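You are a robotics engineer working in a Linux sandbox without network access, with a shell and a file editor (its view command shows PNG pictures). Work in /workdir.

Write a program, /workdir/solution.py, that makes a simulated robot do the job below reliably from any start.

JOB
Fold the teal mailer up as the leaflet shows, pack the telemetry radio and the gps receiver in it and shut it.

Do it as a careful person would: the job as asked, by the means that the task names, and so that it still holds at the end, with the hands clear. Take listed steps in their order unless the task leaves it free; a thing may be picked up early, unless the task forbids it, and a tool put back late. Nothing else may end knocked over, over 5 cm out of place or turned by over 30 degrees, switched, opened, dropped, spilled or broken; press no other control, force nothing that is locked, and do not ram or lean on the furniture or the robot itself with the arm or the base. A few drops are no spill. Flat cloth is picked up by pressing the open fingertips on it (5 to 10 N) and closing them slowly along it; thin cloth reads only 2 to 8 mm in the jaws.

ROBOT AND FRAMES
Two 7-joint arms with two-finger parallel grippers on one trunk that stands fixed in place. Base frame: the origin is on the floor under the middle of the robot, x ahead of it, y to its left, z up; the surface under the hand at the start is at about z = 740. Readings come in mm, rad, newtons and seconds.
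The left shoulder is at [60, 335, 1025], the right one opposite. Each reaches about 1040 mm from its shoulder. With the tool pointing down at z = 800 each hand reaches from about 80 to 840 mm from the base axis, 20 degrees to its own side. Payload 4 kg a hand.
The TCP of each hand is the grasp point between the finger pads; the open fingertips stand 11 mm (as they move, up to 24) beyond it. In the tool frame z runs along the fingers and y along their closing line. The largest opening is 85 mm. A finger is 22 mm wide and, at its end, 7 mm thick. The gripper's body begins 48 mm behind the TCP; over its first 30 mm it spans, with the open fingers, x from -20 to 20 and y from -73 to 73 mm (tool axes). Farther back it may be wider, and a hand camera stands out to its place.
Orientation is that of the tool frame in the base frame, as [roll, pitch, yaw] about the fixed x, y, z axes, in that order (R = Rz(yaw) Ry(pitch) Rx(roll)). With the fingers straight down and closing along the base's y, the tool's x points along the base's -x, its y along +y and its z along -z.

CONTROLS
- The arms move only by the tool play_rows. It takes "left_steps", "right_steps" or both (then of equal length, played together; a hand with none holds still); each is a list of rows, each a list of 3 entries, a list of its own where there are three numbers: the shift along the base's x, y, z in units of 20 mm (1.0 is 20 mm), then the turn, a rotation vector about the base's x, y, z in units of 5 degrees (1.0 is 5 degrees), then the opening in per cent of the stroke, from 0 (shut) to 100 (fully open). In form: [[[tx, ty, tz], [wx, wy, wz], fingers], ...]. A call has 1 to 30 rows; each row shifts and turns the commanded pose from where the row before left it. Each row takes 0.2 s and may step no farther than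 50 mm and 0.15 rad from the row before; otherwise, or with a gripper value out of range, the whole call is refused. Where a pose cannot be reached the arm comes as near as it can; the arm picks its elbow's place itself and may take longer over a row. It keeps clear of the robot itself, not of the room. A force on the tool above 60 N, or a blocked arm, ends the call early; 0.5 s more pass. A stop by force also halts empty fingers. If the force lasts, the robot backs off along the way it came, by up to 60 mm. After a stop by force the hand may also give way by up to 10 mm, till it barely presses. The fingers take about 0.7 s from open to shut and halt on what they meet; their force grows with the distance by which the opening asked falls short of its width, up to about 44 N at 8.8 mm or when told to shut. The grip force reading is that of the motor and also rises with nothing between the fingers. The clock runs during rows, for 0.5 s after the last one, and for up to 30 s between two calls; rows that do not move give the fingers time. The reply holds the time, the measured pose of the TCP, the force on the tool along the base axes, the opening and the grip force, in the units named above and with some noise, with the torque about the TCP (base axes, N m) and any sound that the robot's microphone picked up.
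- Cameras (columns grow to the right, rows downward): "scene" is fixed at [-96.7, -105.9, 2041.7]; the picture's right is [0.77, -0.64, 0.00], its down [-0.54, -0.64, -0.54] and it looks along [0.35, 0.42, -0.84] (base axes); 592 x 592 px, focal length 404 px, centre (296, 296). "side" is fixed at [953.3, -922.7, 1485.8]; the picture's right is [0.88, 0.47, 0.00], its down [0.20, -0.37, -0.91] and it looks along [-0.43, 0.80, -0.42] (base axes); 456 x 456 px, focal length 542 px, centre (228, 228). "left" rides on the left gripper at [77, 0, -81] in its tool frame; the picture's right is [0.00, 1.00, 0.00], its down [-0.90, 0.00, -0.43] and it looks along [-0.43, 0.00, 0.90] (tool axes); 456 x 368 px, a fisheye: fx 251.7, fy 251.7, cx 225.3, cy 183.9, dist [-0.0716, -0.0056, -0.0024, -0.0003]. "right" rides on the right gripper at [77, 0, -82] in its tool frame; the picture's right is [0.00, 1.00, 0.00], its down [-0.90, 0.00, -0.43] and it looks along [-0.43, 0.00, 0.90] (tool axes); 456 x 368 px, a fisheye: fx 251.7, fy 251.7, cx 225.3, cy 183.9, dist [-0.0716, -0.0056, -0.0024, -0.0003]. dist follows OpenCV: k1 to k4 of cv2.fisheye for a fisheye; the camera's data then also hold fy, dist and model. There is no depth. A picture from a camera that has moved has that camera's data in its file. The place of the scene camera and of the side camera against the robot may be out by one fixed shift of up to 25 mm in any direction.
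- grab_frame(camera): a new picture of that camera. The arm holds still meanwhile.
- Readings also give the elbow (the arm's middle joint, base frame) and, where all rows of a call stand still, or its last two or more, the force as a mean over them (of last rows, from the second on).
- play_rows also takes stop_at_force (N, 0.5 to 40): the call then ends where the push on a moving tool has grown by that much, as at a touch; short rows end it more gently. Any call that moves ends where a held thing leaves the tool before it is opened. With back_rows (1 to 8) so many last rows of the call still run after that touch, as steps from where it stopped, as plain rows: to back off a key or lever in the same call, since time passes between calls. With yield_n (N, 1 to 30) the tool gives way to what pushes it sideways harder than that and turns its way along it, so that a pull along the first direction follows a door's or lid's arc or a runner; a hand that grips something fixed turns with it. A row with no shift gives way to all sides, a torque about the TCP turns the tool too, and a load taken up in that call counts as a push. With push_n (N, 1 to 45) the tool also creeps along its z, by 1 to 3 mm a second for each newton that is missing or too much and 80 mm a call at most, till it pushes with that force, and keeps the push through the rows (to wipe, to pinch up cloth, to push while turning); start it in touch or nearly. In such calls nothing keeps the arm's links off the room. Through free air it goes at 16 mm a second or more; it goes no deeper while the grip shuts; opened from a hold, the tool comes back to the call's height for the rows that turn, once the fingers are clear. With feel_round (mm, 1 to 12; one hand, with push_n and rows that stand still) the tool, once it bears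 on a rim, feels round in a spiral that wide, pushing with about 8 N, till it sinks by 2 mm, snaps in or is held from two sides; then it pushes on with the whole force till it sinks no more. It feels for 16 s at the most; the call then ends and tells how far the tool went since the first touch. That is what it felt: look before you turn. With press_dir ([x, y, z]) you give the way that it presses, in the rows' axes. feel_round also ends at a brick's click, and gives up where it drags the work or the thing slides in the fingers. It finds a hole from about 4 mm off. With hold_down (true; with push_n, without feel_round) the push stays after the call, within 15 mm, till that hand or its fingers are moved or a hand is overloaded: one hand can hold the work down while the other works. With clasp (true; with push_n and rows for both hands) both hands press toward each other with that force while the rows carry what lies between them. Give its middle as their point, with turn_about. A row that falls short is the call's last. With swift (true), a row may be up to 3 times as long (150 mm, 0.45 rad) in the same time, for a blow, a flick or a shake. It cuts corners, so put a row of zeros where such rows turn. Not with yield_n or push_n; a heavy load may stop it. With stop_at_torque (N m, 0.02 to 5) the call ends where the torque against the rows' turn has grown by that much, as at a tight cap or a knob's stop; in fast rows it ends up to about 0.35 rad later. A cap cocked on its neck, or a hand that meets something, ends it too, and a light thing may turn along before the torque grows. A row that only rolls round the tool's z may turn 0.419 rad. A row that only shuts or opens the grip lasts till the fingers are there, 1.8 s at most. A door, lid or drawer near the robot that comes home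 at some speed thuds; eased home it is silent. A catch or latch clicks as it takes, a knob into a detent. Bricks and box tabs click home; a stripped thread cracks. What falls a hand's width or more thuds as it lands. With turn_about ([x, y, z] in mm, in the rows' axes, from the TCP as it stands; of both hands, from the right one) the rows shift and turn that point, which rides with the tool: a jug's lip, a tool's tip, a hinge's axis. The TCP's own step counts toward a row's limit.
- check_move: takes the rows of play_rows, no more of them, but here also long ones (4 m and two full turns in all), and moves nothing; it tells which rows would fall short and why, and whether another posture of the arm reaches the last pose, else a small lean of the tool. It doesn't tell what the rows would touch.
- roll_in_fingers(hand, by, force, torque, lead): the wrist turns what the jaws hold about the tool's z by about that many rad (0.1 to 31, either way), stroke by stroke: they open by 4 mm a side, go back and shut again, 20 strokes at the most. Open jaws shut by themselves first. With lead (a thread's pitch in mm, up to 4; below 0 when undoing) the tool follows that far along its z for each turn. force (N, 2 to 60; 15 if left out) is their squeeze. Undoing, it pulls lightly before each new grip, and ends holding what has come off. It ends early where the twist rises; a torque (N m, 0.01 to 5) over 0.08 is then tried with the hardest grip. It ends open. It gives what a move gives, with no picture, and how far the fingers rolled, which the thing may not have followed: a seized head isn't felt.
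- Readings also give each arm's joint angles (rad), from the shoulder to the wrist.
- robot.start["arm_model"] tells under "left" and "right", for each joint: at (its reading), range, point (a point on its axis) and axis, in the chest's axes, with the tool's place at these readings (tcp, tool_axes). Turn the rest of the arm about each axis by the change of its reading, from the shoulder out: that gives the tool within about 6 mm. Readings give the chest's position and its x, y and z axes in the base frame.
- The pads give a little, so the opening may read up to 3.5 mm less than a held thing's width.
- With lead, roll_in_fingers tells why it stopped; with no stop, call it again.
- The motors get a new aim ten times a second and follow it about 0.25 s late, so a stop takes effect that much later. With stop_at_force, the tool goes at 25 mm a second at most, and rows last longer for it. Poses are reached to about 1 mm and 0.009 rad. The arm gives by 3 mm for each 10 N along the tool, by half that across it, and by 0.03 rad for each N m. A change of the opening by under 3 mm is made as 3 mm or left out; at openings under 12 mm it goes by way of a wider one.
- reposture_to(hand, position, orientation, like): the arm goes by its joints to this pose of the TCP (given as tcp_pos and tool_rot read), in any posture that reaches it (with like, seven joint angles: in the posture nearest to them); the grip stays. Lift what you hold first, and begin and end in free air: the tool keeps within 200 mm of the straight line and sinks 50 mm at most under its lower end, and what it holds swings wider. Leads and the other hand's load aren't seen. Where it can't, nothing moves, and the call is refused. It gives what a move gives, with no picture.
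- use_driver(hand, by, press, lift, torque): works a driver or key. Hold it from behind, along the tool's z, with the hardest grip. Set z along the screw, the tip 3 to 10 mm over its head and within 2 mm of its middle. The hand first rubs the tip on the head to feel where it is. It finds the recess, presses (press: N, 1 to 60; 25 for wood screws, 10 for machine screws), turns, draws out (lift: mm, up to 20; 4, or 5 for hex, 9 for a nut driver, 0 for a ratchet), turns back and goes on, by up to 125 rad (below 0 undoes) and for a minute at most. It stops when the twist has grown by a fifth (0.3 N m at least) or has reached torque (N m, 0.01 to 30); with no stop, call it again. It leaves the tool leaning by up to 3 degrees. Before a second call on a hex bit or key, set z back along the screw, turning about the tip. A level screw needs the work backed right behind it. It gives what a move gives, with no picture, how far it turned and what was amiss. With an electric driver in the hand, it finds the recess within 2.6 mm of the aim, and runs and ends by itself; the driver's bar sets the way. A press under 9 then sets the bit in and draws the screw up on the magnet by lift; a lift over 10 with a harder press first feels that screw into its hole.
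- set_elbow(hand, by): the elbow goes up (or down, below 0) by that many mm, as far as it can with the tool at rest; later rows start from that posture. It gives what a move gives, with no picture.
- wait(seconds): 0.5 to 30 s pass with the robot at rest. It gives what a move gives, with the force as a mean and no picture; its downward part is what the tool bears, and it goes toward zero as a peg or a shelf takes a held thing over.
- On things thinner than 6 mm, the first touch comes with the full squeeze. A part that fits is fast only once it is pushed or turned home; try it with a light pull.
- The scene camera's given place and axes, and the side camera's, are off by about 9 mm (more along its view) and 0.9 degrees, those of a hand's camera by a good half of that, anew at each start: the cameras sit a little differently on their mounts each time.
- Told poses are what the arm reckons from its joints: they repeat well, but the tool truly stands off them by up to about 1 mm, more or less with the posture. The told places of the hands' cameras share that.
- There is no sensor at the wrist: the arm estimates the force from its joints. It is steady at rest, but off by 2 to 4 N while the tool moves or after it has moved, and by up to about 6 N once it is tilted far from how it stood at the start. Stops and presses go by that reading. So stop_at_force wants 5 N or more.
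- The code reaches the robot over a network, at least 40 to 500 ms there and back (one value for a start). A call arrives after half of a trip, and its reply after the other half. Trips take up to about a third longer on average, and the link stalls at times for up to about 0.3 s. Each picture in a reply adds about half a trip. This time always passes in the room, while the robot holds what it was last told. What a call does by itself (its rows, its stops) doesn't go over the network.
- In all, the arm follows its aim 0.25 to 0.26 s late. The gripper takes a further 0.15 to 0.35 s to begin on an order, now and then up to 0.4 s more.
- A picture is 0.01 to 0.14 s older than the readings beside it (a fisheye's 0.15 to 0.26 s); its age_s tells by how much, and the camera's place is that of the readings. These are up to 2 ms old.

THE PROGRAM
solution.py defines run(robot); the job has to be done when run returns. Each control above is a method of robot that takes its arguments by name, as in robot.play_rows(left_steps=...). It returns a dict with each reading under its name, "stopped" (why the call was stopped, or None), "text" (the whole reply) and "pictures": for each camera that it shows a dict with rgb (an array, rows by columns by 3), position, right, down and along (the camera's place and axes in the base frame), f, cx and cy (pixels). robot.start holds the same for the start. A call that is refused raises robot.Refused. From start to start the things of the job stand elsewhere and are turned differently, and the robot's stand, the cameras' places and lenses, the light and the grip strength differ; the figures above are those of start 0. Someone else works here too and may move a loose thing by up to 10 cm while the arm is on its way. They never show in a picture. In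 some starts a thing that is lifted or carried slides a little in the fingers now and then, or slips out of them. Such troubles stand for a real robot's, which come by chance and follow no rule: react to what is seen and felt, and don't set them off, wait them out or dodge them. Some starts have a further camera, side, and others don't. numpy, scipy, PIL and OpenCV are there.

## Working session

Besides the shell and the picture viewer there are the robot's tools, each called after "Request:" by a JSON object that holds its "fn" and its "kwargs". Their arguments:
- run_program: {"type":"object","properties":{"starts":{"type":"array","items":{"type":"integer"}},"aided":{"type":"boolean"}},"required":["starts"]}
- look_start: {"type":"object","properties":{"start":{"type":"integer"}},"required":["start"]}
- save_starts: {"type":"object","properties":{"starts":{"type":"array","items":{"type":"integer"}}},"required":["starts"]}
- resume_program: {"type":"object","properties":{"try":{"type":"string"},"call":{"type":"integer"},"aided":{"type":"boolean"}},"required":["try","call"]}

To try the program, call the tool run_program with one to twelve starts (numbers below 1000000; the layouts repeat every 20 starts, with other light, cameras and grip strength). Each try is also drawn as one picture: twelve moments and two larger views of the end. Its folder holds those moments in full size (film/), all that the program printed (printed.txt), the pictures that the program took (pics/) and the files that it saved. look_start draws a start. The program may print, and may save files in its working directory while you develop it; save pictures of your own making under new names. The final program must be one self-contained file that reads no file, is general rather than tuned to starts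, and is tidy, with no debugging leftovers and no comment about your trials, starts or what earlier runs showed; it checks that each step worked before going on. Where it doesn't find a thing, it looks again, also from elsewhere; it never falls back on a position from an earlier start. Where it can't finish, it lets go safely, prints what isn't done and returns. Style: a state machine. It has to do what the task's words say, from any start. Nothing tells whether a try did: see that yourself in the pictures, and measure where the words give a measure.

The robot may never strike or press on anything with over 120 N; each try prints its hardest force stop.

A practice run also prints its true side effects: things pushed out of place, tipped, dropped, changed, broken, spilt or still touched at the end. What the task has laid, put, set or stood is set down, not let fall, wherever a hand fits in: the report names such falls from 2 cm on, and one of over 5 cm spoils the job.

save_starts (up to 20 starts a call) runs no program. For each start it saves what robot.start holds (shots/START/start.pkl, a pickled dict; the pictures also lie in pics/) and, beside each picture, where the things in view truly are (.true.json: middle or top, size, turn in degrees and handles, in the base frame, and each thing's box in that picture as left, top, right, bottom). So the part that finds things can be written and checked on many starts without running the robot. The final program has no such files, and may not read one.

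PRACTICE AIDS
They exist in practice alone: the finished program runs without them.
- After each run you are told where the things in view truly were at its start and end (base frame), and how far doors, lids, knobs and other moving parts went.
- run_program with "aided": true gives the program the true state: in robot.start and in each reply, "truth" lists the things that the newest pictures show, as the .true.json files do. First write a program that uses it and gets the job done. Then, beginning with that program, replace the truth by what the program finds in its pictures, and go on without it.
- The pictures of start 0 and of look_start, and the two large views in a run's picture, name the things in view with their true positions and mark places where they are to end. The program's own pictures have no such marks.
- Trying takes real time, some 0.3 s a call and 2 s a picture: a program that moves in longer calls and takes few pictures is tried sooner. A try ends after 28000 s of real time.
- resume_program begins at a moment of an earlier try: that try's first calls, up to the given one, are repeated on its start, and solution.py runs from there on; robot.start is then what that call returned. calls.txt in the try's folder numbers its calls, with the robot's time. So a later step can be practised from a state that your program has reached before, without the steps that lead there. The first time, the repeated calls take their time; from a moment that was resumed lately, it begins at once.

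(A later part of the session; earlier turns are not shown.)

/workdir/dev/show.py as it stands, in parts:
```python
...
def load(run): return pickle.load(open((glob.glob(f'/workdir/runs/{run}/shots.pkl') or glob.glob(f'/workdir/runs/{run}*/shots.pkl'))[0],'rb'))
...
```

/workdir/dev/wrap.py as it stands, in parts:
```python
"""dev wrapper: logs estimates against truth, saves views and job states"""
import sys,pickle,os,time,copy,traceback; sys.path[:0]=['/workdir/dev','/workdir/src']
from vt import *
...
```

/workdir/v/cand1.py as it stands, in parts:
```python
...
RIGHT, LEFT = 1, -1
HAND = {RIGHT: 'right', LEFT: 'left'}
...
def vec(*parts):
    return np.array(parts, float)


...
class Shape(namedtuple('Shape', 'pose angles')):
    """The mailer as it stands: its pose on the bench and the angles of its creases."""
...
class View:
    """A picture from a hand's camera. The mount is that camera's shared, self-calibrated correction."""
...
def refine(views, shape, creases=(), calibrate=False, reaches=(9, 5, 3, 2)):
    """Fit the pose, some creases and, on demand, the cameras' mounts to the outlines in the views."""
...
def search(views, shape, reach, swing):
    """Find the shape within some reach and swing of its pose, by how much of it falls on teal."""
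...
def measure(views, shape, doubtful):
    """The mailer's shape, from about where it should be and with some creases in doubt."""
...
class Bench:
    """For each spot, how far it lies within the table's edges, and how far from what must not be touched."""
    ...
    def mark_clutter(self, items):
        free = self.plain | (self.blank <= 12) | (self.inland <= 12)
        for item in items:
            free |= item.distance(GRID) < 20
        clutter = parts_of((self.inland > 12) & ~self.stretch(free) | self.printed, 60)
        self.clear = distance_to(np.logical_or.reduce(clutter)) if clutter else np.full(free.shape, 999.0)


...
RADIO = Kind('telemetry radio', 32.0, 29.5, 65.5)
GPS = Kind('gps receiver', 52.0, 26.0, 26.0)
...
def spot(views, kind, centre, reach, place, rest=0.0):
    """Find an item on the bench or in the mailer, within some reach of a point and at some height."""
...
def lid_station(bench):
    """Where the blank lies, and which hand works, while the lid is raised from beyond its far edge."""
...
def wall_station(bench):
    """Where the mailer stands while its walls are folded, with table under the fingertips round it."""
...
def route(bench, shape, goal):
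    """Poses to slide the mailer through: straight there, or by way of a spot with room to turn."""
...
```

```bash
cd /workdir && ls runs/059_start213 runs/059_start213/pics | head -120 | tr '\n' ' '; echo; grep -n "" runs/059_start213/calls.txt | sed -n 125,160p | cut -c1-260
```

```text
runs/059_start213: calls.txt film film.png pics printed.txt solution.py  runs/059_start213/pics: 000_left.json 000_left.png 000_right.json 000_right.png 000_scene.json 000_scene.png 000_side.json 000_side.png 007_right.json 007_right.png 008_left.json 008_left.png 010_right.json 010_right.png 011_left.json 011_left.png 014_right.json 014_right.png 015_left.json 015_left.png 017_right.json 017_right.png 020_right.json 020_right.png 022_right.json 022_right.png 026_left.json 026_left.png 028_left.json 028_left.png 031_left.json 031_left.png 037_right.json 037_right.png 048_right.json 048_right.png 049_left.json 049_left.png 053_left.json 053_left.png 063_right.json 063_right.png 064_left.json 064_left.png 072_right.json 072_right.png 073_left.json 073_left.png 075_right.json 075_right.png 076_left.json 076_left.png 079_right.json 079_right.png 080_left.json 080_left.png 082_right.json 082_right.png 084_right.json 084_right.png 087_right.json 087_right.png 090_left.json 090_left.png 093_left.json 093_left.png 095_left.json 095_left.png 100_left.json 100_left.png 110_right.json 110_right.png 111_left.json 111_left.png 122_right.json 122_right.png 123_left.json 123_left.png 141_right.json 141_right.png 142_left.json 142_left.png 162_right.json 162_right.png 163_left.json 163_left.png 177_right.json 177_right.png 178_left.json 178_left.png 187_right.json 187_right.png 188_left.json 188_left.png 203_right.json 203_right.png 204_left.json 204_left.png 221_right.json 221_right.png 222_left.json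 222_left.png 236_right.json 236_right.png 237_left.json 237_left.png 251_right.json 251_right.png 252_left.json 252_left.png 276_left.json 
125:125 228.6 s play_rows
126:126 232.4 s play_rows
127:127 238.9 s play_rows
128:128 240.2 s play_rows
129:129 246.9 s wait
130:130 250.5 s play_rows
131:131 253.0 s play_rows
132:132 254.0 s play_rows
133:133 255.7 s play_rows
134:134 259.4 s play_rows
135:135 259.6 s grab_frame
136:136 259.8 s grab_frame
137:137 264.9 s play_rows
138:138 266.4 s play_rows
139:139 267.8 s play_rows
140:140 269.4 s play_rows
141:141 270.7 s play_rows
142:142 271.9 s play_rows
143:143 274.0 s play_rows
144:144 275.7 s play_rows
145:145 277.8 s play_rows
146:146 279.4 s play_rows
147:147 283.1 s play_rows
148:148 283.3 s grab_frame
149:149 283.6 s grab_frame
150:150 288.9 s play_rows
151:151 290.2 s play_rows
152:152 291.6 s play_rows
153:153 293.2 s play_rows
154:154 297.3 s play_rows
155:155 299.4 s play_rows
156:156 303.1 s play_rows
157:157 303.3 s grab_frame
158:158 303.5 s grab_frame
159:159 309.7 s play_rows
160:160 310.6 s play_rows
```

```bash
cd /workdir && cat src/e_strokes.py
```

```text
from d_bench import *
# ---------------------------------------------------------------- strokes, in the mailer's frame

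Move = namedtuple('Move', 'ways step pause')
POST = eye(vec(0, 10, 20), stance(42, 0, 180), 385)
FRONT = eye(vec(90, 40, 60), stance(32, -40, -125), 330)
CORNER = Way((200, -25, 160), stance(12, 0, -105))
WALL_X, WALL_TOP = 84.5, 61.7


def move(*ways, step=40.0, pause=0.0):
    return Move(list(ways), step, pause)


def standing(x, y, axes, gap=0.0, height=CARD):
    """The pose in which the fingertips' lowest corner rests on a surface."""
    return Way((x, y, height + tip_radius(axes, UP, gap)), axes, gap)


def touching(angles, name, x, y, axes, clear=0.0):
    """The pose in which the shut fingertips touch a panel's underside."""
    point, normal = underside(angles, name, x, y)
    return Way(point + normal * (tip_radius(axes, normal) + clear), axes)


def hooking(angles, name, x, y, axes, gap, clear=0.0):
    """The pose in which the finger nearer to the front wall touches a panel's underside."""
    point, normal = underside(angles, name, x, y)
    back = axes[:, 1] * np.sign(axes[1, 1])
    stand_off = FINGER_HALF_WIDTH * abs(normal @ axes[:, 0]) + FINGER_THICKNESS / 2 * abs(normal @ back) + clear
    return Way(point + normal * stand_off + back * (gap + FINGER_THICKNESS) / 2, axes, gap)


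def pry(hinge, out, length, axes, gap, bite, top):
    """Bear on the cut edge of a flat panel and rise, so that friction lifts it and its crease takes a set."""
    hinge, out = vec(*hinge, tip_radius(axes, UP, gap) - 2.3), vec(*out, 0)

    def edge(angle):
        reach = FINGER_HALF_WIDTH + (length - bite) * cosd(angle)
        return Way(hinge + out * reach + UP * (length - bite / 2 + 2) * sind(angle), axes, gap)

    start, away = Way(hinge + out * (length + 17), axes, gap), edge(top).by(*(bite + 17) * out)
    return [move(start.by(z=90)), move(start.by(z=15), start), move(edge(0), edge(0), step=8),
            move(*map(edge, np.linspace(0, top, 8)[1:]), step=15), move(away.by(z=5), away.by(z=70))]


def lift_tuck():
    return [move(Way((150, 200, 150), stance(), 70))] + pry((0, 217.5), (0, 1), 52.5, stance(), 70, 14, 45) + [
        move(Way((200, 200, 150), stance(), 70))]


def lift_front():
    return pry((-26, -54), (0, -1), 58.5, stance(12), 0, 28, 52)


def lift_side():
    return pry((151, 0), (1, 0), 60, stance(camera=180), 0, 12, 50)


def fold_back(dwell):
    """Swing the lid up by its raised edge, slide down its back and overbend the back wall.

    The way down is a zigzag, so that friction acts along the creases and does not buckle the lid's.
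    """
    axes, x = stance(), -45

    def edge(angle):
        height = CARD / 2 + 213.6 * sind(angle + 4.3) - 16 - angle / 10
        return Way((x, 54 + 207.6 * cosd(angle + 4.3) + FINGER_HALF_WIDTH, max(1, height)), axes)

    def face(angle, radius, aside=0):
        return touching({'back': angle}, 'back', x + aside, 54 + radius, axes)

    over = ((90, 190), (100, 188), (110, 185), (115, 172, 80), (119, 156), (122, 136, 80), (125, 112), (128, 84, 80),
            (135, 46))
    back = (130, 60), (122, 110), (115, 160), (103, 185), (90, 190), (72, 190)
    return [move(Way((150, 200, 150), axes), Way((x, 290, 80), axes)), move(Way((x, 287, 1), axes)),
            move(*map(edge, (0, 3, 6, 10, 15, 20)), step=10), move(*map(edge, (28, 36, 44, 52, 60, 70, 80)), step=16),
            move(*(face(*at) for at in over), step=25), move(face(150, 46), step=5, pause=dwell),
            move(*(face(*at) for at in back), step=25),
            move(Way((x, 130, 250), axes), Way((220, 60, 250), axes))]


def fold_front(dwell):
    axes, x = stance(12, -90), 35
    low = tip_radius(axes, UP) + 1

    def edge(angle):
        return Way((x, -62.1 - 54.5 * cosd(angle), max(low, 58.5 * sind(angle) - 12.65)), axes)

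    def face(angle):
        return touching({'front': angle}, 'front', x, -100, axes)

    return [move(Way((x, -140, 90), axes)), move(Way((x, -140, 40), axes), Way((x, -128, low), axes)),
            move(*map(edge, (14, 25, 40, 55, 70)), *map(face, (85, 100, 115, 130)), step=10),
            move(face(150), step=5, pause=dwell), move(*map(face, (130, 110, 90, 70)), step=15),
            move(Way((x + 60, -110, 120), stance()))]


def fold_ear(angles, end, dwell):
    """Swing the ear of the front or the back wall in, and overbend it. A low push keeps the wall from tipping in."""
    name = end + ' ear', RIGHT

    def face(angle, clear=0.0):
        if end == 'front':
            share = np.clip((angle - 40) / 60, 0, 1)
            x, y = 121 - 4 * share, np.interp(angle, (10, 100), (-64, -76))
            axes = stance(18 - 10 * share, 80 * share - 80)
        else:
            x, y, axes = 120, 73, stance(np.interp(angle, (50, 100), (50, 38)), 10 - angle / 3)
        return touching({**angles, name: angle}, name, x, y, axes, clear)

    start, last = face(0, 10), face(60)
    come = [start.by(20, -10, 80)] if end == 'front' else [start.by(120, -40, 110), start.by(60, 10, 50)]
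    leave = Way(last.tip + (30, -10, 80), stance()) if end == 'front' else Way(last.tip + (60, -20, 70), stance(20))
    return [move(*come), move(start),
            move(*map(face, (0, 20, 40, 60, 80, 100, 120, 140, 155, 168)), step=10, pause=dwell),
            move(*map(face, (150, 125, 100, 75, 60)), step=15), move(leave)]


def right_back(angles, top):
    """Push the back wall upright again, by the top of the lid."""
    def face(angle, clear=0.0):
        return touching({'back': angle, 'tuck': 15}, 'tuck', 45, 234, axes, clear)

    axes = stance(30, 0, -110)
    start, last = face(min(angles['back'] - 4, 72), 10), face(76)
    return [move(Way((200, 10, 200), axes), Way((190, start.tip[1], 230), axes), start.by(50, 0, 20)), move(start),
            move(face(80), face(90), face(top + 6), step=12, pause=3), move(last, step=25),
            move(last.by(40, 0, 50), Way((190, 80, 230), axes), Way((200, -30, 170), axes))]


def right_front(angles, top):
    def face(angle, clear=0.0):
        return touching({'front': angle}, 'front', 55, -96, stance(8), clear)

    start, last = face(min(angles['front'] - 6, 70), 8), face(74)
    return [move(start.by(20, 0, 80)), move(start), move(face(80), face(top), step=8, pause=3),
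            move(last, last.by(20, 0, 80), step=20)]


def rolled(outer, curl):
    """The three creases of a side wall, as the top and the inner wall share a curl between them."""
    top = min(curl / 5, 12) + max(0, curl - 140) * 1.95
    return {('outer', RIGHT): outer, ('top', RIGHT): top, ('inner', RIGHT): curl - top}


def roll_side():
    """Raise the side wall by its edge, back it with the outer finger and curl it over with the inner one."""
    def across(lean):
        return vec(cosd(lean), 0, -sind(lean))

    def edge(outer, bite=7):
        axes = stance(34)
        point = underside(rolled(outer, 20), ('inner', RIGHT), 211 - bite, 0)[0]
        tip = point + axes[:, 2] * min(14 + outer / 2, 20) + across(34) * 8
        return Way((tip[0], 0, max(tip[2], tip_radius(axes, UP) + 1)), axes)

    def inner_finger(outer, curl, lean, radius):
        point, normal = underside(rolled(outer, curl), ('inner', RIGHT), 154.2 + radius, 0)
        return point + normal * FINGER_THICKNESS / 2 * abs(normal @ across(lean))

    def pushing(outer, curl, lean, gap, radius):
        tip = inner_finger(outer, curl, lean, radius) + across(lean) * (gap + FINGER_THICKNESS) / 2
        return Way(tip, stance(lean), gap)

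    def pinching(curl, height, radius=43):
        lean = 30.0
        for _ in range(4):
            inner, outer = inner_finger(90, curl, lean, radius), vec(89.7 + 3.6 * cosd(lean), 0, height)
            lean = np.degrees(np.arctan2(inner[2] - outer[2], outer[0] - inner[0]))
        return Way((inner + outer) / 2, stance(lean), np.linalg.norm(outer - inner) - FINGER_THICKNESS)

    start = edge(0, -12)
    rising = ((52, 30, 28, 0, 38), (62, 36, 28, 20, 36), (68, 40, 28, 45, 36), (72, 42, 28, 72, 36),
              (76, 45, 42, 72, 38), (82, 50, 54, 72, 40))
    curling = (75, 31), (90, 33), (105, 33), (120, 31), (135, 29), (148, 27, 41), (160, 25, 40), (170, 23, 39)
    return [move(start.by(10, 0, 120)), move(start.by(5, 0, 20), start),
            move(*map(edge, (0, 5, 10, 20, 30, 40)), step=10),
            move(*(pushing(*at) for at in rising), pinching(60, 28), step=6),
            move(*(pinching(*at) for at in curling), step=5)]


SADDLE = Way((WALL_X, 25, 31), stance(43, -90), 16)


def straddle_wall():
    """Squeeze the doubled wall, then lean over till the palm lies on its top."""
    shut = Way((WALL_X, 0, 22), stance(10, -90))
    return [move(*[shut] * 5), move(*[shut.by(gap=16)] * 2), move(SADDLE), move(SADDLE.by(z=-17), step=3)]


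def seat_wall(depth):
    """Under the palm's load, squeeze the tabs past their slots and let them slide back in."""
    down = SADDLE.by(z=-depth)
    return [move(down, down, step=3), move(*[down.by(gap=0)] * 3), move(*[down] * 3)]


def leave_wall():
    return [move(SADDLE.by(z=-33), step=2, pause=2),
            move(SADDLE.by(z=-5), SADDLE.by(z=-5, gap=30), Way((WALL_X, 5, 95), stance(20, -90), 30), step=20)]


def pinch_wall():
    over = Way((WALL_X, -5, 32), stance(12, -90), 30)
    return [move(over.by(0, -10, 68)), move(over, over.by(gap=0), over.by(z=-3, gap=0), step=25)]


def wall_corner(lean, x=89.5):
    """Fingertips on the front end of a finished wall, with the wrist leant away from the lid."""
    return standing(x, -32, stance(lean, -85), height=WALL_TOP)


UPRIGHT = 89.5
WING_AXES = stance(72, 0, 180)


def wing_hook(angle, clear=0.0):
    return hooking({'back': UPRIGHT, ('wing', RIGHT): angle}, ('wing', RIGHT), 110, 158, WING_AXES, 62, clear)


def fold_wing(dwell):
    """Swing the wing forward and pinch it flat against the lid."""
    start, pinch = wing_hook(-35, 6), Way((47, 53, 106), WING_AXES)
    return [move(start.by(70, 5, 20)), move(start),
            move(*(wing_hook(angle) for angle in range(0, 141, 20)), step=10),
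            move(*[pinch.by(2, -3, gap=24)] * 2, *[pinch] * 3, step=10, pause=dwell)]


def leave_wing():
    return [move(Way((49, 49, 106), WING_AXES, 30), *(wing_hook(angle) for angle in (140, 115, 90, 70)), step=15),
            move(Way((200, 50, 150), WING_AXES, 62))]


TUCK_AXES = stance(12, 0, 180)


def tuck_hook(angle, x, gap=60, clear=0.0, lid=0.0):
    return hooking({'back': UPRIGHT, 'lid': lid, 'tuck': angle}, 'tuck', x, 254, TUCK_AXES, gap, clear)


def fold_tuck(dwell):
    start, last = tuck_hook(0, 28, clear=8), tuck_hook(40, 28)
    return [move(Way((180, 0, 200), stance(20, 0, -135), 60), Way((130, 100, 260), TUCK_AXES, 60), start.by(z=45)),
            move(start), move(*(tuck_hook(a, 28) for a in (20, 40, 60, 80, 100, 112)), step=10, pause=dwell),
            move(*(tuck_hook(a, 28) for a in (90, 65, 40)), last.by(z=40), step=15),
            move(Way((190, -20, 240), stance(20, 0, -150), 60))]


def lid_axes(lean):
    return turn((1, 0, 0), lean) @ TUCK_AXES


def lower_lid(lid, tuck):
    """Hold the tuck flap bent under the lid between the fingers, and lead it in behind the front wall."""
    def wedge(lid, tuck, lean):
        axes, bent = lid_axes(lean), {'back': UPRIGHT, 'lid': lid, 'tuck': tuck}
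        back = axes[:, 1] * np.sign(axes[1, 1])
        flap = underside(bent, 'tuck', 30, 255.5)[0]
        point, normal = underside(bent, 'lid', 30, 150)
        gap = (point - flap) @ normal / (back @ normal)
        return Way(flap + back * gap / 2, axes, gap)

    def hook(share):
        """The lid leans forward as soon as the flap is pushed, and the finger goes along with it."""
        return tuck_hook(tuck + share * (100 - tuck), 30, 60 - 15 * share, lid=20 + (lid - 20) * (1 - share) ** 2)

    start = tuck_hook(tuck, 30, clear=7, lid=lid)
    arc = ((22, 112, -3), (25, 120, -1), (30, 121, 4), (40, 121, 10), (50, 121, 16), (56, 121, 19), (61, 121, 22),
           (66, 118, 23))
    return [move(Way((170, 50, 230), stance(35, 0, 180), 60), start.by(z=30)), move(start),
            move(*map(hook, (0, 0.15, 0.3, 0.5, 0.75, 1)), *(wedge(*at) for at in arc), step=8)]


def sink_lid():
    """With the tuck flap started, open the fingers and push the lid on down with the rear one."""
    def top(lid, lean, along, gap):
        axes = lid_axes(lean)
        point = underside({'back': UPRIGHT, 'lid': lid}, 'lid', 30, 113 + along)[0]
        return Way(point - axes[:, 1] * np.sign(axes[1, 1]) * gap / 2, axes, gap)

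    last = top(90, 12, 76, 64)
    return [move(*[top(69, 20, 72, 44)] * 2, step=8),
            move(top(75, 12, 76, 50), top(80, 12, 76, 58), top(85, 12, 76, 64), last, step=6, pause=1),
            move(last.by(z=80))]


def lift_lid(lid, tuck):
    """Get a finger under a tuck flap that has come down outside the front wall, and overbend the lid backward."""
    axes = stance(45, -90)

    def under(angle, clear=0.0):
        end = underside({'back': UPRIGHT, 'lid': angle, 'tuck': tuck - 5}, 'tuck', 30, 270)[0]
        return Way(end + axes[:, 2] * 20 + axes[:, 0] * (FINGER_HALF_WIDTH + clear), axes)

    start, last = under(lid, 12), under(15, 12)
    return [move(Way((150, -120, 160), stance(15, -70)), start.by(0, -30, 10)), move(start),
            move(*map(under, np.linspace(lid, -28, 9)), step=12, pause=4),
            move(under(-15), under(0), last, last.by(0, -40, 0), step=20), move(Way((180, -60, 190), stance(15, -50)))]
```

```bash
cd /workdir && sed -n 157,175p runs/059_start213/calls.txt; python3 -c "
from PIL import Image
names=['162_right','163_left','177_right','178_left']
ims=[Image.open(f'runs/059_start213/pics/{n}.png').convert('RGB') for n in names]
W=Image.new('RGB',(456*2,368*2))
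for i,im in enumerate(ims): W.paste(im,((i%2)*456,(i//2)*368))
W=W.resize((1368,1104),Image.LANCZOS);W.save('v/a.png')
"; ls runs/059_start213/film
```

```text
157 303.3 s grab_frame
158 303.5 s grab_frame
159 309.7 s play_rows
160 310.6 s play_rows
161 311.9 s play_rows
162 314.2 s play_rows
163 315.7 s play_rows
164 320.8 s play_rows
165 322.1 s play_rows
166 324.0 s play_rows
167 326.1 s play_rows
168 327.7 s play_rows
169 330.5 s play_rows
170 335.8 s play_rows
171 335.9 s grab_frame
172 336.2 s grab_frame
173 341.6 s play_rows
174 342.4 s play_rows
175 343.8 s play_rows
00_0s.png
01_26s.png
02_75s.png
03_99s.png
04_165s.png
05_206s.png
06_297s.png
07_376s.png
08_519s.png
09_642s.png
10_837s.png
11_922s.png
```

View /workdir/v/a.png

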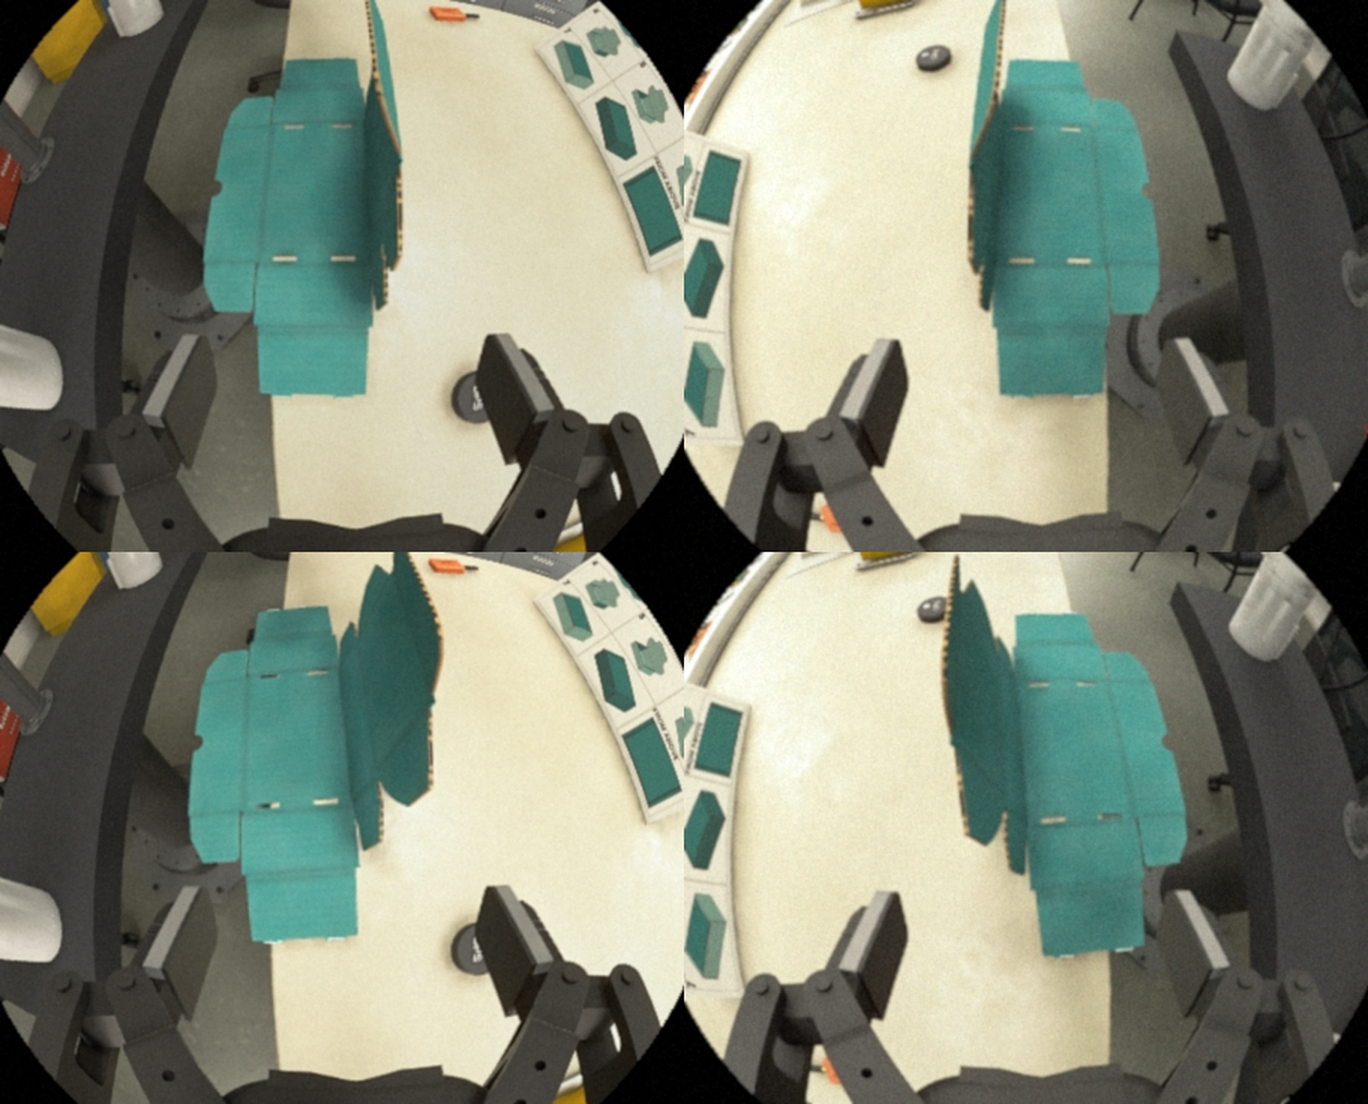

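```bash
cd /workdir && cat src/b_model.py src/c_sight.py
```

```text
from a_base import *
# ---------------------------------------------------------------- the mailer's shape

CARD = 2.7
Panel = namedtuple('Panel', 'parent hinge axis outline')


def cut_blank():
    """The panels as they lie flat, each with the crease that joins it to its parent."""
    def whole(*half):
        return np.array(list(half) + [(-x, y) for x, y in reversed(half)], float)

    panels = {
        'floor': Panel(None, None, None, whole((88.3, -54), (88.3, 54))),
        'front': Panel('floor', (0, -54), (-1, 0, 0),
                       whole((4.5, -102.5), (10, -108), (10.5, -112.5), (85, -112.5), (85, -54))),
        'back': Panel('floor', (0, 54), (1, 0, 0), whole((85, 54), (85, 113))),
        'lid': Panel('back', (0, 113), (1, 0, 0), whole((77, 113), (77, 217.5))),
        'tuck': Panel('lid', (0, 217.5), (1, 0, 0), whole((72, 217.5), (72, 252), (67, 264), (54, 270))),
    }
    for side in HAND:
        for name, parent, outline in (
                ('front ear', 'front', [(85, -110.3), (110, -109), (134.2, -95), (134.2, -58), (85, -57)]),
                ('back ear', 'back', [(85, 57), (134.2, 58), (134.2, 95), (110, 109), (85, 110.3)]),
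                ('outer', 'floor', [(88.3, -55), (147.3, -55), (147.3, 55), (88.3, 55)]),
                ('top', ('outer', side), [(147.3, -52), (154.2, -52), (154.2, 52), (147.3, 52)]),
                ('inner', ('top', side), [(154.2, -50), (211, -47), (211, 47), (154.2, 50)]),
                ('wing', 'lid', [(77, 115.3), (94, 121.5), (109, 133), (120, 147.5), (127, 163), (127, 193.5),
                                 (77, 211)])):
            outline = np.array(outline, float) * (side, 1)
            panels[name, side] = Panel(parent, (outline[0, 0], 0), (0, -side, 0), outline)
    return panels


PANELS = cut_blank()


def ears(side):
    return ('back ear', side), ('front ear', side)


def lineage(name):
    return [name] + lineage(PANELS[name].parent) if name else []


def fold(angles):
    """For each panel, the turn and the shift that take it from the flat blank to its folded place."""
    frames = {'floor': (np.eye(3), np.zeros(3))}
    for name, panel in PANELS.items():
        if panel.parent:
            axes, origin = frames[panel.parent]
            spin, hinge = turn(panel.axis, angles.get(name, 0.0)), vec(*panel.hinge, CARD / 2)
            frames[name] = axes @ spin, origin + axes @ (hinge - spin @ hinge)
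    return frames


def underside(angles, name, x, y):
    """A point of the face that lay on the table, and that face's outward normal."""
    axes, origin = fold(angles)[name]
    return axes @ vec(x, y, 0) + origin, -axes[:, 2]


def rim_samples(outline, spacing=5.0):
    """Points round a panel on both of its faces, each with a second one a little farther along."""
    pairs = []
    for a, b in zip(outline, np.roll(outline, -1, axis=0)):
        count = int(np.ceil(np.linalg.norm(b - a) / spacing))
        for point in a + np.outer((np.arange(count) + 0.5) / count, b - a):
            pairs += [[(*point, z), (*(point + unit(b - a)), z)] for z in (0, CARD)]
    return np.array(pairs)


def face_samples(outline, spacing=24.0):
    grid, contour = spacing * (np.arange(-12, 12) + 0.5), outline.astype(np.float32)
    points = [(x, y, CARD / 2) for x in grid for y in grid if cv2.pointPolygonTest(contour, (x, y), False) > 0]
    return np.reshape(points, (-1, 3))


def hull_samples(outline, spacing=10.0):
    points = [a + (b - a) * k for a, b in zip(outline, np.roll(outline, -1, axis=0))
              for k in np.linspace(0, 1, int(np.ceil(np.linalg.norm(b - a) / spacing)), endpoint=False)]
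    return np.array([[(*p, z) for p in points] for z in (0, CARD)])


RIMS = {name: rim_samples(panel.outline) for name, panel in PANELS.items()}
FACES = {name: face_samples(panel.outline) for name, panel in PANELS.items()}
HULLS = {name: hull_samples(panel.outline) for name, panel in PANELS.items()}
PLATES = {name: hull_samples(panel.outline, 30.0).mean(axis=0) for name, panel in PANELS.items()}


class Shape(namedtuple('Shape', 'pose angles')):
    """The mailer as it stands: its pose on the bench and the angles of its creases."""

    def points(self, samples, names=PANELS):
        frames = fold(self.angles)
        return [placed(samples[name] @ frames[name][0].T + frames[name][1], self.pose) for name in names]

    def holds(self, points):
        """Whether points lie over the floor or the walls round it."""
        return (np.abs(placed(np.asarray(points)[..., :2], inverse(self.pose))) < (98, 64)).all(axis=-1)

    def bent(self, angles):
        return Shape(self.pose, {**self.angles, **angles})

    def angle(self, name):
        return self.angles.get(name, 0.0)
from b_model import *
# ---------------------------------------------------------------- pictures

class View:
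    """A picture from a hand's camera. The mount is that camera's shared, self-calibrated correction."""

    def __init__(self, picture, side, mount):
        self.side, self.mount = side, mount
        axes = np.column_stack([picture['right'], picture['down'], picture['along']])
        self.axes = Rotation.from_matrix(BENCH_AXES.T @ axes).as_matrix()
        self.place = (np.asarray(picture['position']) - BENCH_ORIGIN) @ BENCH_AXES
        self.focal = vec(picture['f'], picture.get('fy', picture['f']))
        self.centre = vec(picture['cx'], picture['cy'])
        self.lens = np.append(picture['dist'][::-1], 1.0)
        self.rgb = picture['rgb'].astype(np.float32)
        red, green, blue = cv2.split(cv2.GaussianBlur(self.rgb, (0, 0), 0.8))
        high, low = np.maximum.reduce([red, green, blue]), np.minimum.reduce([red, green, blue])
        self.teal = (np.minimum(green, blue) - red > 0.24 * (high + 20)) & (blue < 1.35 * green)
        warmth = red - blue
        self.orange = (warmth > 0.3 * (high + 20)) & (np.abs(green - blue - 0.44 * warmth) < 0.28 * warmth)
        self.neutral = np.clip((0.22 - (green - red) / (green + 8)) / 0.1, 0, 1) * ~self.orange
        pale = (high - low < 0.26 * high) & (low > 90)
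        self.level = float(np.percentile(low[pale], 85)) if pale.sum() > 2000 else 200.0
        self.bare = pale & (low > 0.58 * self.level)
        self.evidence = self.teal.astype(np.float32) - self.bare

    def project(self, points, mount=None):
        mount = self.mount if mount is None else mount
        twist = Rotation.from_rotvec(mount[3:], degrees=True).as_matrix()
        local = ((points - self.place) @ self.axes - mount[:3]) @ twist
        radius = np.hypot(local[..., 0], local[..., 1]) + 1e-9
        angle = np.minimum(np.arctan2(radius, local[..., 2]), 1.45)
        scale = angle * np.polyval(self.lens, angle ** 2) / radius
        return self.centre + self.focal * local[..., :2] * scale[..., None]

    def sees(self, pixels):
        size = vec(self.rgb.shape[1], self.rgb.shape[0])
        inside = ((pixels > 3) & (pixels < size - 4)).all(axis=-1)
        return inside & (np.linalg.norm((pixels - self.centre) / self.focal, axis=-1) < 0.86)

    def read(self, image, pixels):
        values = ndimage.map_coordinates(np.asarray(image, np.float32), [pixels[..., 1], pixels[..., 0]], order=1)
        return values * self.sees(pixels)

    def silhouette(self, shape, scale=1):
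        mask = np.zeros((self.rgb.shape[0] * scale, self.rgb.shape[1] * scale), np.uint8)
        for hull in shape.points(HULLS):
            under, over = np.round(((self.project(hull) + 0.5) * scale - 0.5) * 16).astype(np.int32)
            for face in (under, over):
                cv2.fillPoly(mask, [face], 1, shift=4)
            for quad in np.stack([under, over, np.roll(over, 1, 0), np.roll(under, 1, 0)], axis=1):
                cv2.fillConvexPoly(mask, quad, 1, shift=4)
        return mask

    def cover(self, shape, names, mask=None):
        """The pixels that some panels cover, roughly but fast, added to those of a mask."""
        mask = np.zeros(self.teal.shape, np.uint8) if mask is None else mask.copy()
        for plate in shape.points(PLATES, names):
            corners = [np.round(self.project(plate) * 16).astype(np.int32)]
            cv2.fillPoly(mask, corners, 1, shift=4)
        return mask

    def agreement(self, mask):
        """Teal pixels less bare ones under a mask."""
        return float(cv2.sumElems(self.evidence * mask)[0])

    def match_outline(self, shape, reach):
        """Pair the points of the shape's silhouette with the nearest edges between card and table."""
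        pairs = self.project(np.concatenate(shape.points(RIMS)))
        pixels, along = pairs[:, 0], pairs[:, 1] - pairs[:, 0]
        normals = along[:, ::-1] * (1, -1) / (np.linalg.norm(along, axis=1, keepdims=True) + 1e-9)
        mask = self.silhouette(shape, 3)

        def covered(offset):
            spot = np.round((pixels + normals * offset + 0.5) * 3 - 0.5).astype(int)
            return mask[np.clip(spot[:, 1], 0, mask.shape[0] - 1), np.clip(spot[:, 0], 0, mask.shape[1] - 1)] > 0

        normals[covered(1.5)] *= -1
        outer = ~covered(0.6) & ~covered(2) & ~covered(4) & covered(-1.5) & covered(-3.5)
        index = np.flatnonzero(outer & self.sees(pixels) & (np.linalg.norm(along, axis=1) > 0.2))
        pixels, normals = pixels[index], normals[index]
        offsets = np.arange(-reach - 2.5, reach + 2.6, 0.5)
        profile = self.read(self.rgb[..., 0], pixels[:, None] + normals[:, None] * offsets[:, None])
        slope = np.maximum(np.gradient(profile, axis=1), 0)
        peak = 5 + np.argmax((slope * np.exp(-0.5 * (offsets / reach) ** 2))[:, 5:-5], axis=1)
        window = peak[:, None] + np.arange(-4, 5)
        weights = np.take_along_axis(slope, window, axis=1)
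        found = pixels + normals * ((weights * offsets[window]).sum(axis=1) / (weights.sum(axis=1) + 1e-6))[:, None]
        good = ((weights.sum(axis=1) > 0.2 * self.level) & (self.read(self.bare, found + 3 * normals) > 0.5)
                & (np.maximum(*(self.read(self.teal, found - k * normals) for k in (2.5, 5))) > 0.5))
        return index[good], normals[good], found[good]


Fit = namedtuple('Fit', 'shape edges share')


def refine(views, shape, creases=(), calibrate=False, reaches=(9, 5, 3, 2)):
    """Fit the pose, some creases and, on demand, the cameras' mounts to the outlines in the views."""
    mounts = {view.side: view.mount for view in views} if calibrate else {}
    first = np.concatenate([shape.pose, [shape.angle(name) for name in creases], [0.0], *mounts.values()])
    prior = first * (np.arange(len(first)) < 3 + len(creases))
    spread = np.concatenate([(30, 30, 15), [6.0] * len(creases), [0.3], (3, 3, 3, 0.4, 0.4, 0.4) * len(mounts)])

    def shape_of(x):
        return Shape(x[:3], {**shape.angles, **dict(zip(creases, x[3:]))})

    def mounts_of(x):
        return dict(zip(mounts, x[4 + len(creases):].reshape(-1, 6)))

    def misses(x):
        points, trial = np.concatenate(shape_of(x).points(RIMS))[:, 0], mounts_of(x)
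        return np.concatenate([((view.project(points[index], trial.get(view.side)) - found) * normals).sum(axis=1)
                               for view, (index, normals, found) in zip(views, matches)]) + x[3 + len(creases)]

    x = first.copy()
    for reach in reaches:
        matches = [view.match_outline(shape_of(x), reach) for view in views]
        miss = misses(x)
        slopes = np.column_stack([(misses(x + step) - miss) / 0.01 for step in 0.01 * np.eye(len(x))])
        change = np.zeros(len(x))
        for width in (reach, reach / 2, reach / 4, reach / 4):
            weighted = slopes.T / (1 + ((miss + slopes @ change) / width) ** 2) ** 2
            change = -np.linalg.solve(weighted @ slopes + np.diag(spread ** -2.0),
                                      weighted @ miss + (x - prior) / spread ** 2)
        x += change
        for side, mount in mounts_of(x).items():
            mounts[side][:] = mount
    shape = shape_of(x)
    matches = [view.match_outline(shape, 8) for view in views]
    close = np.abs(misses(x)) < 1.5
    return Fit(shape, int(close.sum()), float(close.sum() / max(len(close), 1)))


def merit(views, fit):
    """How well a fit covers the teal, keeps off the bare table and lies on the edges between them."""
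    return sum(view.agreement(view.cover(fit.shape, PANELS)) for view in views) + 3 * fit.edges


def search(views, shape, reach, swing):
    """Find the shape within some reach and swing of its pose, by how much of it falls on teal."""
    points = np.concatenate(Shape((0, 0, 0), shape.angles).points(FACES))
    images = [cv2.GaussianBlur(view.evidence, (0, 0), 2) for view in views]

    def best(pose, reach, swing, step, twist):
        grid = np.arange(-reach, reach + 0.1, step)
        shifts = np.stack(np.meshgrid(pose[0] + grid, pose[1] + grid, 0), axis=-1).reshape(-1, 1, 3)
        for angle in pose[2] + np.arange(-swing, swing + 0.1, twist):
            cloud = placed(points, (0, 0, angle)) + shifts
            scores = sum(view.read(image, view.project(cloud)).sum(axis=1) for view, image in zip(views, images))
            yield scores.max(), (*shifts[scores.argmax(), 0, :2], wrap(angle))

    starts = []
    for _, pose in sorted(best(shape.pose, reach, swing, 20, 10), reverse=True):
        if len(starts) < 4 and all(abs(wrap(pose[2] - other[2])) > 25 for other in starts):
            starts.append(pose)
    fits = [refine(views, Shape(vec(*max(best(pose, 20, 9, 5, 3))[1]), shape.angles)) for pose in starts]
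    return max(fits, key=lambda fit: merit(views, fit))


def scan(views, shape, names):
    """The angles of some creases that agree best with the views; where they cannot tell, the expected ones."""
    moving = [name for name in PANELS if set(lineage(name)) & set(names)]
    fixed = [view.cover(shape, [name for name in PANELS if name not in moving]) for view in views]
    expected = vec(*map(shape.angle, names))

    def score(angles):
        bent = shape.bent(dict(zip(names, angles)))
        return (sum(view.agreement(view.cover(bent, moving, mask)) for view, mask in zip(views, fixed))
                - 2 * np.abs(angles - expected).sum())

    def round_about(centre, offsets):
        return [centre + step for step in itertools.product(offsets, repeat=len(names))]

    rough = sorted(round_about(0 * expected, np.arange(0, 113, 7.0)), key=score)[-3:] + [expected]
    best = max((angles for centre in rough for angles in round_about(centre, (-4, -2, 0, 2, 4))), key=score)
    return shape.bent(dict(zip(names, best)))


def measure(views, shape, doubtful):
    """The mailer's shape, from about where it should be and with some creases in doubt."""
    chain = [name for name in ('back', 'lid') if name in doubtful]
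    groups = [chain] * bool(chain) + [[name] for name in PANELS if name in doubtful and name not in chain]

    def fitted(seen, reaches):
        creases = [name for name in doubtful if name in chain or seen.angle(name) > 2]
        return refine(views, seen, creases, reaches=reaches)

    def scanned(fit):
        seen = Shape(fit.shape.pose, shape.angles)
        for names in groups:
            seen = scan(views, seen, names)
        return fitted(seen, (6, 4, 3, 2))

    fits = []
    for reach, share in ((0, 0.75), (140, 0.55)):
        fits.append(search(views, shape, reach, 40) if reach else fitted(shape, (14, 9, 5, 3, 2)))
        for _ in range(2):
            fits.append(scanned(fits[-1]))
        fit = max(fits, key=lambda fit: merit(views, fit))
        if fit.edges > 60 and fit.share > share:
            return fit.shape
    raise Trouble('the mailer is not seen where and as it should be')
```

```bash
cd /workdir && cat > dev/off.py <<'EOF'
"""offline helpers for unaided runs: load views from pics/"""
import sys, json, glob, os
sys.path.insert(0,'/workdir/src')
from f_job import *
from PIL import Image
def pic(run,n):
    f=glob.glob(f'/workdir/runs/{run}/pics/{n:03d}_*.json')
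    f=[x for x in f if 'left' in x.split('/')[-1] or 'right' in x.split('/')[-1]][0]
    d=json.load(open(f)); d['rgb']=np.array(Image.open(f.replace('.json','.png')).convert('RGB'))
    return d,(LEFT if f.endswith('left.json') else RIGHT)
def numbers(run):
    return sorted(int(os.path.basename(f)[:3]) for f in glob.glob(f'/workdir/runs/{run}/pics/*.png') if not os.path.basename(f).startswith('000'))
def calibrated(run):
    mounts={s:np.zeros(6) for s in HAND}
    def view(n):
        d,s=pic(run,n); return View(d,s,mounts[s])
    views=[view(n) for n in numbers(run)[:12]]
    fit=search(views[2:],Shape(vec(0,500,0),{}),340,180)
    fit=refine(views,fit.shape,calibrate=True,reaches=(12,9,5,3,2,2))
    bench=Bench(views,fit.shape)
    items={k:spot(views,k,(0,550),600,bench) for k in (RADIO,GPS)}
    bench.mark_clutter([i for i in items.values() if i])
    return view,fit,bench,items
EOF
cat runs/059_start213/pics/162_right.json; cat > /tmp/a.py <<'EOF'
import sys; sys.path.insert(0,'/workdir/dev')
from off import *
view,fit,bench,items=calibrated('059_start213')
print(fit, items, lid_station(bench), wall_station(bench))
side,pose=lid_station(bench)
s=measure([view(162),view(163)],Shape(pose,{'back':84,'lid':3,'tuck':19}),{'back','lid','tuck'}); print(s)
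s2=measure([view(177),view(178)],s,{'back','lid','tuck'}); print(s2)
print(route(bench,s,wall_station(bench)))
s3=measure([view(187),view(188)],s2,{'back','lid','tuck'}); print(s3)
EOF
python3 /tmp/a.py
```

```text
{"position": [434.1, -314.2, 1092.0], "right": [0.9996, -0.0295, 0.0002], "down": [-0.0283, -0.9588, -0.2825], "along": [0.0086, 0.2824, -0.9592], "f": 251.7, "cx": 225.3, "cy": 183.9, "fy": 251.7, "dist": [-0.0716, -0.0056, -0.0024, -0.0003], "model": "fisheye", "age_s": 0.246}Fit(shape=Shape(pose=array([ 39.90542419, 537.07921981, -24.95186511]), angles={}), edges=3871, share=0.9969096059747617) {Kind(name='telemetry radio', width=32.0, back=29.5, front=65.5): Item(kind=Kind(name='telemetry radio', width=32.0, back=29.5, front=65.5), pose=array([-217.64189189,  455.56081081,  101.15028812])), Kind(name='gps receiver', width=52.0, back=26.0, front=26.0): Item(kind=Kind(name='gps receiver', width=52.0, back=26.0, front=26.0), pose=array([268.36708861, 550.63291139,   0.        ]))} (1, array([120., 420.,   0.])) [  0. 505.   0.]
Shape(pose=array([116.19060639, 415.67989444,  -1.91358479]), angles={'back': np.float64(84.03306547248825), 'lid': np.float64(7.0363166863568445), 'tuck': np.float64(13.486906384183373)})
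Shape(pose=array([108.83548839, 393.66447369,   2.22382941]), angles={'back': np.float64(69.28622864372798), 'lid': np.float64(7.637700073015403), 'tuck': np.float64(18.712044588654376)})
[array([  0., 505.,   0.])]
Shape(pose=array([-1.68300511e+00,  5.10357162e+02, -1.04870227e-01]), angles={'back': np.float64(70.90966634930145), 'lid': np.float64(7.950751002587478), 'tuck': np.float64(18.61547783899665)})
```

```bash
cd /workdir && cat dv; cat dev/devrun.py 2>/dev/null | head -150; ls dev
```

```text
#!/bin/bash
# writes a dev solution.py with the given keyword arguments; a snapshot of src is taken so edits do not disturb a run
cat > /workdir/solution.py <<X
import sys; sys.path.insert(0,'/workdir/dev')
from wrap import *
def run(robot): dev_run(robot,$1)
X
__pycache__
clr.py
dry.py
dry2.py
ed.py
ends.py
evali.py
evalv.py
geo.py
h1.py
h2.py
lint.py
off.py
show.py
st.py
t1.py
t2.py
t3.py
vt.py
wrap.py
xlib.py
```

```bash
cd /workdir && cat dev/wrap.py; cat dev/h1.py; cat summ2; cat dev/show.py
```

```text
"""dev wrapper: logs estimates against truth, saves views and job states"""
import sys,pickle,os,time,copy,traceback; sys.path[:0]=['/workdir/dev','/workdir/src']
from vt import *
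import f_job; from f_job import *
SHORT={'front':'F','back':'B','lid':'LID','tuck':'T'}
for s,S in((1,'R'),(-1,'L')): SHORT.update({(a,s):S+b for a,b in(('front ear','FE'),('back ear','BE'),('outer','O'),('top','T'),('inner','I'),('wing','W'))})
def ii(v): return '('+','.join('%d'%round(a) for a in v)+')'
def f1(v): return '('+','.join('%.1f'%a for a in v)+')'
class Proxy:
    def __init__(s,robot,f):
        s.r=robot; s.f=f; s.n=0; s.start=robot.start; s.Refused=robot.Refused; s.T={}; s.last={}; s.job=None; s.truth(robot.start); s.verbose=False; s.t=0
    def truth(s,r):
        t=things(r.get('truth'))
        if t: s.last=t; s.T.update(t)
    def __getattr__(s,name):
        def call(**k):
            s.n+=1; r=getattr(s.r,name)(**k); s.truth(r); s.t=r.get('time_s',s.t)
            extra=[l.replace('; the commanded pose is now the measured one','').replace('the force on the tool changed by as much as was asked','touch').split('; the commanded')[0][:150] for l in r['text'].split('\n') if l and not l.startswith(('time_s','left_','right_','chest','left joints','right joints','head pan','stops so far'))]
            if name!='grab_frame' and (extra or s.verbose and s.job.performing):
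                J=s.job; out=[]
                for sd in HAND:
                    if HAND[sd]+'_steps' in k or extra and 'heard' not in extra[0] and J.arms.aim[sd].tip[2]<70:
                        old=J.arms.state; J.arms.state=r; w=J.arms.measured(sd); F=J.arms.force(sd); J.arms.state=old
                        pose=J.shape.pose if J.shape else (0,0,0)
                        out.append('%s%s F%s w%.1f'%(HAND[sd][0],ii(w.placed(inverse(pose)).tip),ii(F),w.gap))
                print('    #%d'%s.n,*out,s.changes() if s.verbose else '',*extra,file=s.f,flush=True)
            return r
        return call
    def changes(s):
        A=fix_truth(s.last,s.T)[1]; old=s.__dict__.setdefault('shown',{}); ch={k:v for k,v in A.items() if abs(v-old.get(k,0))>2}; old.update(ch)
        p=fix_truth(s.last,s.T)[0]; d=None if p is None else placed(p[:2],inverse(s.job.shape.pose))
        return ' '.join('%s=%d'%(SHORT[k],v) for k,v in ch.items())+('' if p is None else ' |%d,%d,%d'%tuple(np.round([*d,wrap(p[2]-s.job.shape.pose[2])])))
def true_items(T):
    out={}
    for kind in(RADIO,GPS):
        t=T.get(kind.name)
        if t:
            c=bench(t['centre']); out[kind]=(c,wrap(t['yaw']+90),t['tilt'])
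    return out
class DevJob(Job):
    performing=False
    def log(s,*a): print(*a,file=s.px.f,flush=True)
    def view(s,side):
        pic=s.arms.picture(side); s.shots.append(dict(pic=pic,side=side,n=s.px.n,state=s.state,truth=dict(s.px.last),T=dict(s.px.T),mount=s.mounts[side].copy(),shape=s.shape,worked=dict(s.worked),way=s.arms.aim[side]))
        return View(pic,side,s.mounts[side])
    def perform(s,side,moves,afresh=True):
        k=s.cfg.get('split',{}).get(s.state[0])
        if k and s.px.verbose:
            moves=[Move(m.ways[i:i+k],m.step,m.pause*(i+k>=len(m.ways))) for m in moves for i in range(0,len(m.ways),k)]
        s.performing=True; Job.perform(s,side,moves,afresh); s.performing=False
    def compare(s,names):
        tp,A,fresh=fix_truth(s.px.last,s.px.T)
        names=[k for k in PANELS if k in names or (k in fresh and abs(A[k]-s.shape.angle(k))>(5 if k in('back','lid','front') else 10))]
        return 'pose%s'%f1(s.shape.pose)+('' if tp is None else ' err%s'%f1((*(s.shape.pose-tp)[:2],wrap(s.shape.pose[2]-tp[2]))))+' '+' '.join('%s=%d%s'%(SHORT[k],s.shape.angle(k),('/%d' if k in fresh else '/%d?')%A[k] if k in A else '') for k in names)
    def look(s,hopeful=True):
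        w=list(s.worked); t=time.process_time()
        try: Job.look(s,hopeful)
        finally: s.log('  look',s.compare(w),'cpu%.1f'%(time.process_time()-t))
    def items_line(s):
        T=true_items(s.px.T); out=[]
        for k,it in s.items.items():
            out.append(k.name[:3]+ii(it.pose))
            if k in s.berths: out.append('in'+ii((*placed(it.pose[:2],inverse(s.shape.pose)),wrap(it.pose[2]-s.shape.pose[2]))))
            if k in T:
                c=placed((18.0*(k==RADIO),0),it.pose); out.append('err%s z%d t%d'%(ii((*(c-T[k][0][:2]),(wrap(2*(it.pose[2]-T[k][1]))/2)*(k==RADIO))),T[k][0][2],T[k][2]))
        return ' '.join(out)
    def survey(s):
        Job.survey(s); s.log('  survey',s.compare([]),s.items_line(),'lid',s.lid_side,ii(s.lid_pose),'wall',ii(s.wall_pose))
    def pick(s,kind,*a):
        r=Job.pick(s,kind,*a); s.log('  picked cam%d lean%d w%.1f'%(*r,s.arms.width(a[0])),s.items_line()); return r
    def check_packing(s,k): Job.check_packing(s,k); s.log('  packed' if k in s.packed else '  astray',s.items_line())
    def park(s,k): Job.park(s,k); s.log('  parked',s.items_line())
    def recover(s):
        s.log('  TROUBLE',repr(sys.exc_info()[1])[:200]); Job.recover(s)
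    def decide(s):
        r=Job.decide(s)
        keep={k:v for k,v in s.__dict__.items() if k not in('arms','px','shots','views','cfg','saved')}
        s.saved[s.px.n]=pickle.dumps(dict(job={**keep,'state':r},aim=s.arms.aim,T=s.px.T))
        s.log('#%d %ds'%(s.px.n,s.px.t),describe(r) if r else 'END', ii(s.legs[0]) if r==('slide',) else '')
        s.px.verbose=bool(r) and r[0] in s.cfg.get('verbose',())
        if r and (r[0] in s.cfg.get('stop',()) or describe(r) in s.cfg.get('stop',())): return None
        return r
def dev_run(robot,**cfg):
    f=open('log.txt','w'); px=Proxy(robot,f); J=DevJob(px); J.px=px; px.job=J; J.shots=[]; J.cfg=cfg; J.saved={}
    if cfg.get('resume'):
        cand=cfg['resume'] if isinstance(cfg['resume'],list) else [cfg['resume']]
        def when(c): return [float(l.split()[1]) for l in open(glob.glob(f'/workdir/runs/{c[0]}*/calls.txt')[0]) if l.split()[0]==str(c[1])][0]
        folder,n=min(cand,key=lambda c:abs(when(c)-robot.start['time_s'])); old=pickle.load(open(glob.glob(f'/workdir/runs/{folder}*/states.pkl')[0],'rb')); d=pickle.loads(old[n]); J.saved={k:v for k,v in old.items() if k<=n}
        J.__dict__.update({k:v for k,v in d['job'].items() if k!='performing'}); J.packed=J.packed or {}; J.arms.aim=d['aim']; px.T={**d['T'],**px.T}; px.n=n; J.log('resumed',n,J.state)
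        if 'left_tcp_pos' not in J.arms.state: J.arms.wait(0.5)
        px.verbose=J.state[0] in cfg.get('verbose',())
        if cfg.get('hook'): cfg['hook'](J)
    try: J.run()
    except Exception: J.log(traceback.format_exc())
    finally:
        J.log('final %ds'%px.t,' '.join('%s=%d'%(SHORT[k],v) for k,v in sorted(true_angles(px.T).items(),key=lambda a:SHORT[a[0]])))
        pickle.dump(J.shots,open('shots.pkl','wb')); pickle.dump(J.saved,open('states.pkl','wb'))
def hook(J):
    if J.state==('raise_front',): J.state=('bend_front',); J.px.verbose=True
#!/bin/bash
# brief: the sequence of states with repeats, troubles and the final line
for d in /workdir/runs/$1*; do echo "== $(basename $d): $(grep -E '^#' $d/log.txt | cut -d' ' -f3- | sed 's/ *(.*//; s/ *$//' | sort | uniq -c | awk '$1>1{printf "%s;",$0}' | tr -s ' ')"; grep -B1 TROUBLE $d/log.txt | grep -v '^--' | cut -c1-130; grep -A12 Traceback $d/log.txt; tail -1 $d/log.txt; done
"""show.py run n1 n2 ...: views (by call number, nearest) with the fitted/true outline"""
import sys; sys.path.insert(0,'/workdir/dev')
from wrap import *
def load(run): return pickle.load(open((glob.glob(f'/workdir/runs/{run}/shots.pkl') or glob.glob(f'/workdir/runs/{run}*/shots.pkl'))[0],'rb'))
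def tshape(s):
    p,A,_=fix_truth(s['truth'],s['T']); return None if p is None else Shape(p,A)
def draw(s,shape=None,k=1.5,crop=None):
    v=View(s['pic'],s['side'],s['mount']); im=cv2.resize(s['pic']['rgb'][...,::-1].copy(),None,fx=k,fy=k,interpolation=cv2.INTER_CUBIC)
    if shape is not None:
        for h in shape.points(HULLS): cv2.polylines(im,[np.round(((v.project(h[0])+.5)*k-.5)*8).astype(np.int32)],True,(0,0,255),1,cv2.LINE_AA,3)
    cv2.putText(im,'#%d %s'%(s['n'],HAND[s['side']]),(5,20),0,.6,(255,0,255),2)
    return im
def tile(ims,cols):
    ims=ims+[np.zeros_like(ims[0])]*(-len(ims)%cols); return np.vstack([np.hstack(ims[i:i+cols]) for i in range(0,len(ims),cols)])
if __name__=='__main__':
    S=load(sys.argv[1]); ims=[]; k=float(os.environ.get('K',1.3))
    for a in sys.argv[2:]:
        s=min(S,key=lambda s:abs(s['n']-int(a))); ims.append(draw(s,tshape(s) if os.environ.get('T') else None,k))
    cv2.imwrite('/workdir/v/a.png',tile(ims,2 if len(ims)<5 else 3))
```

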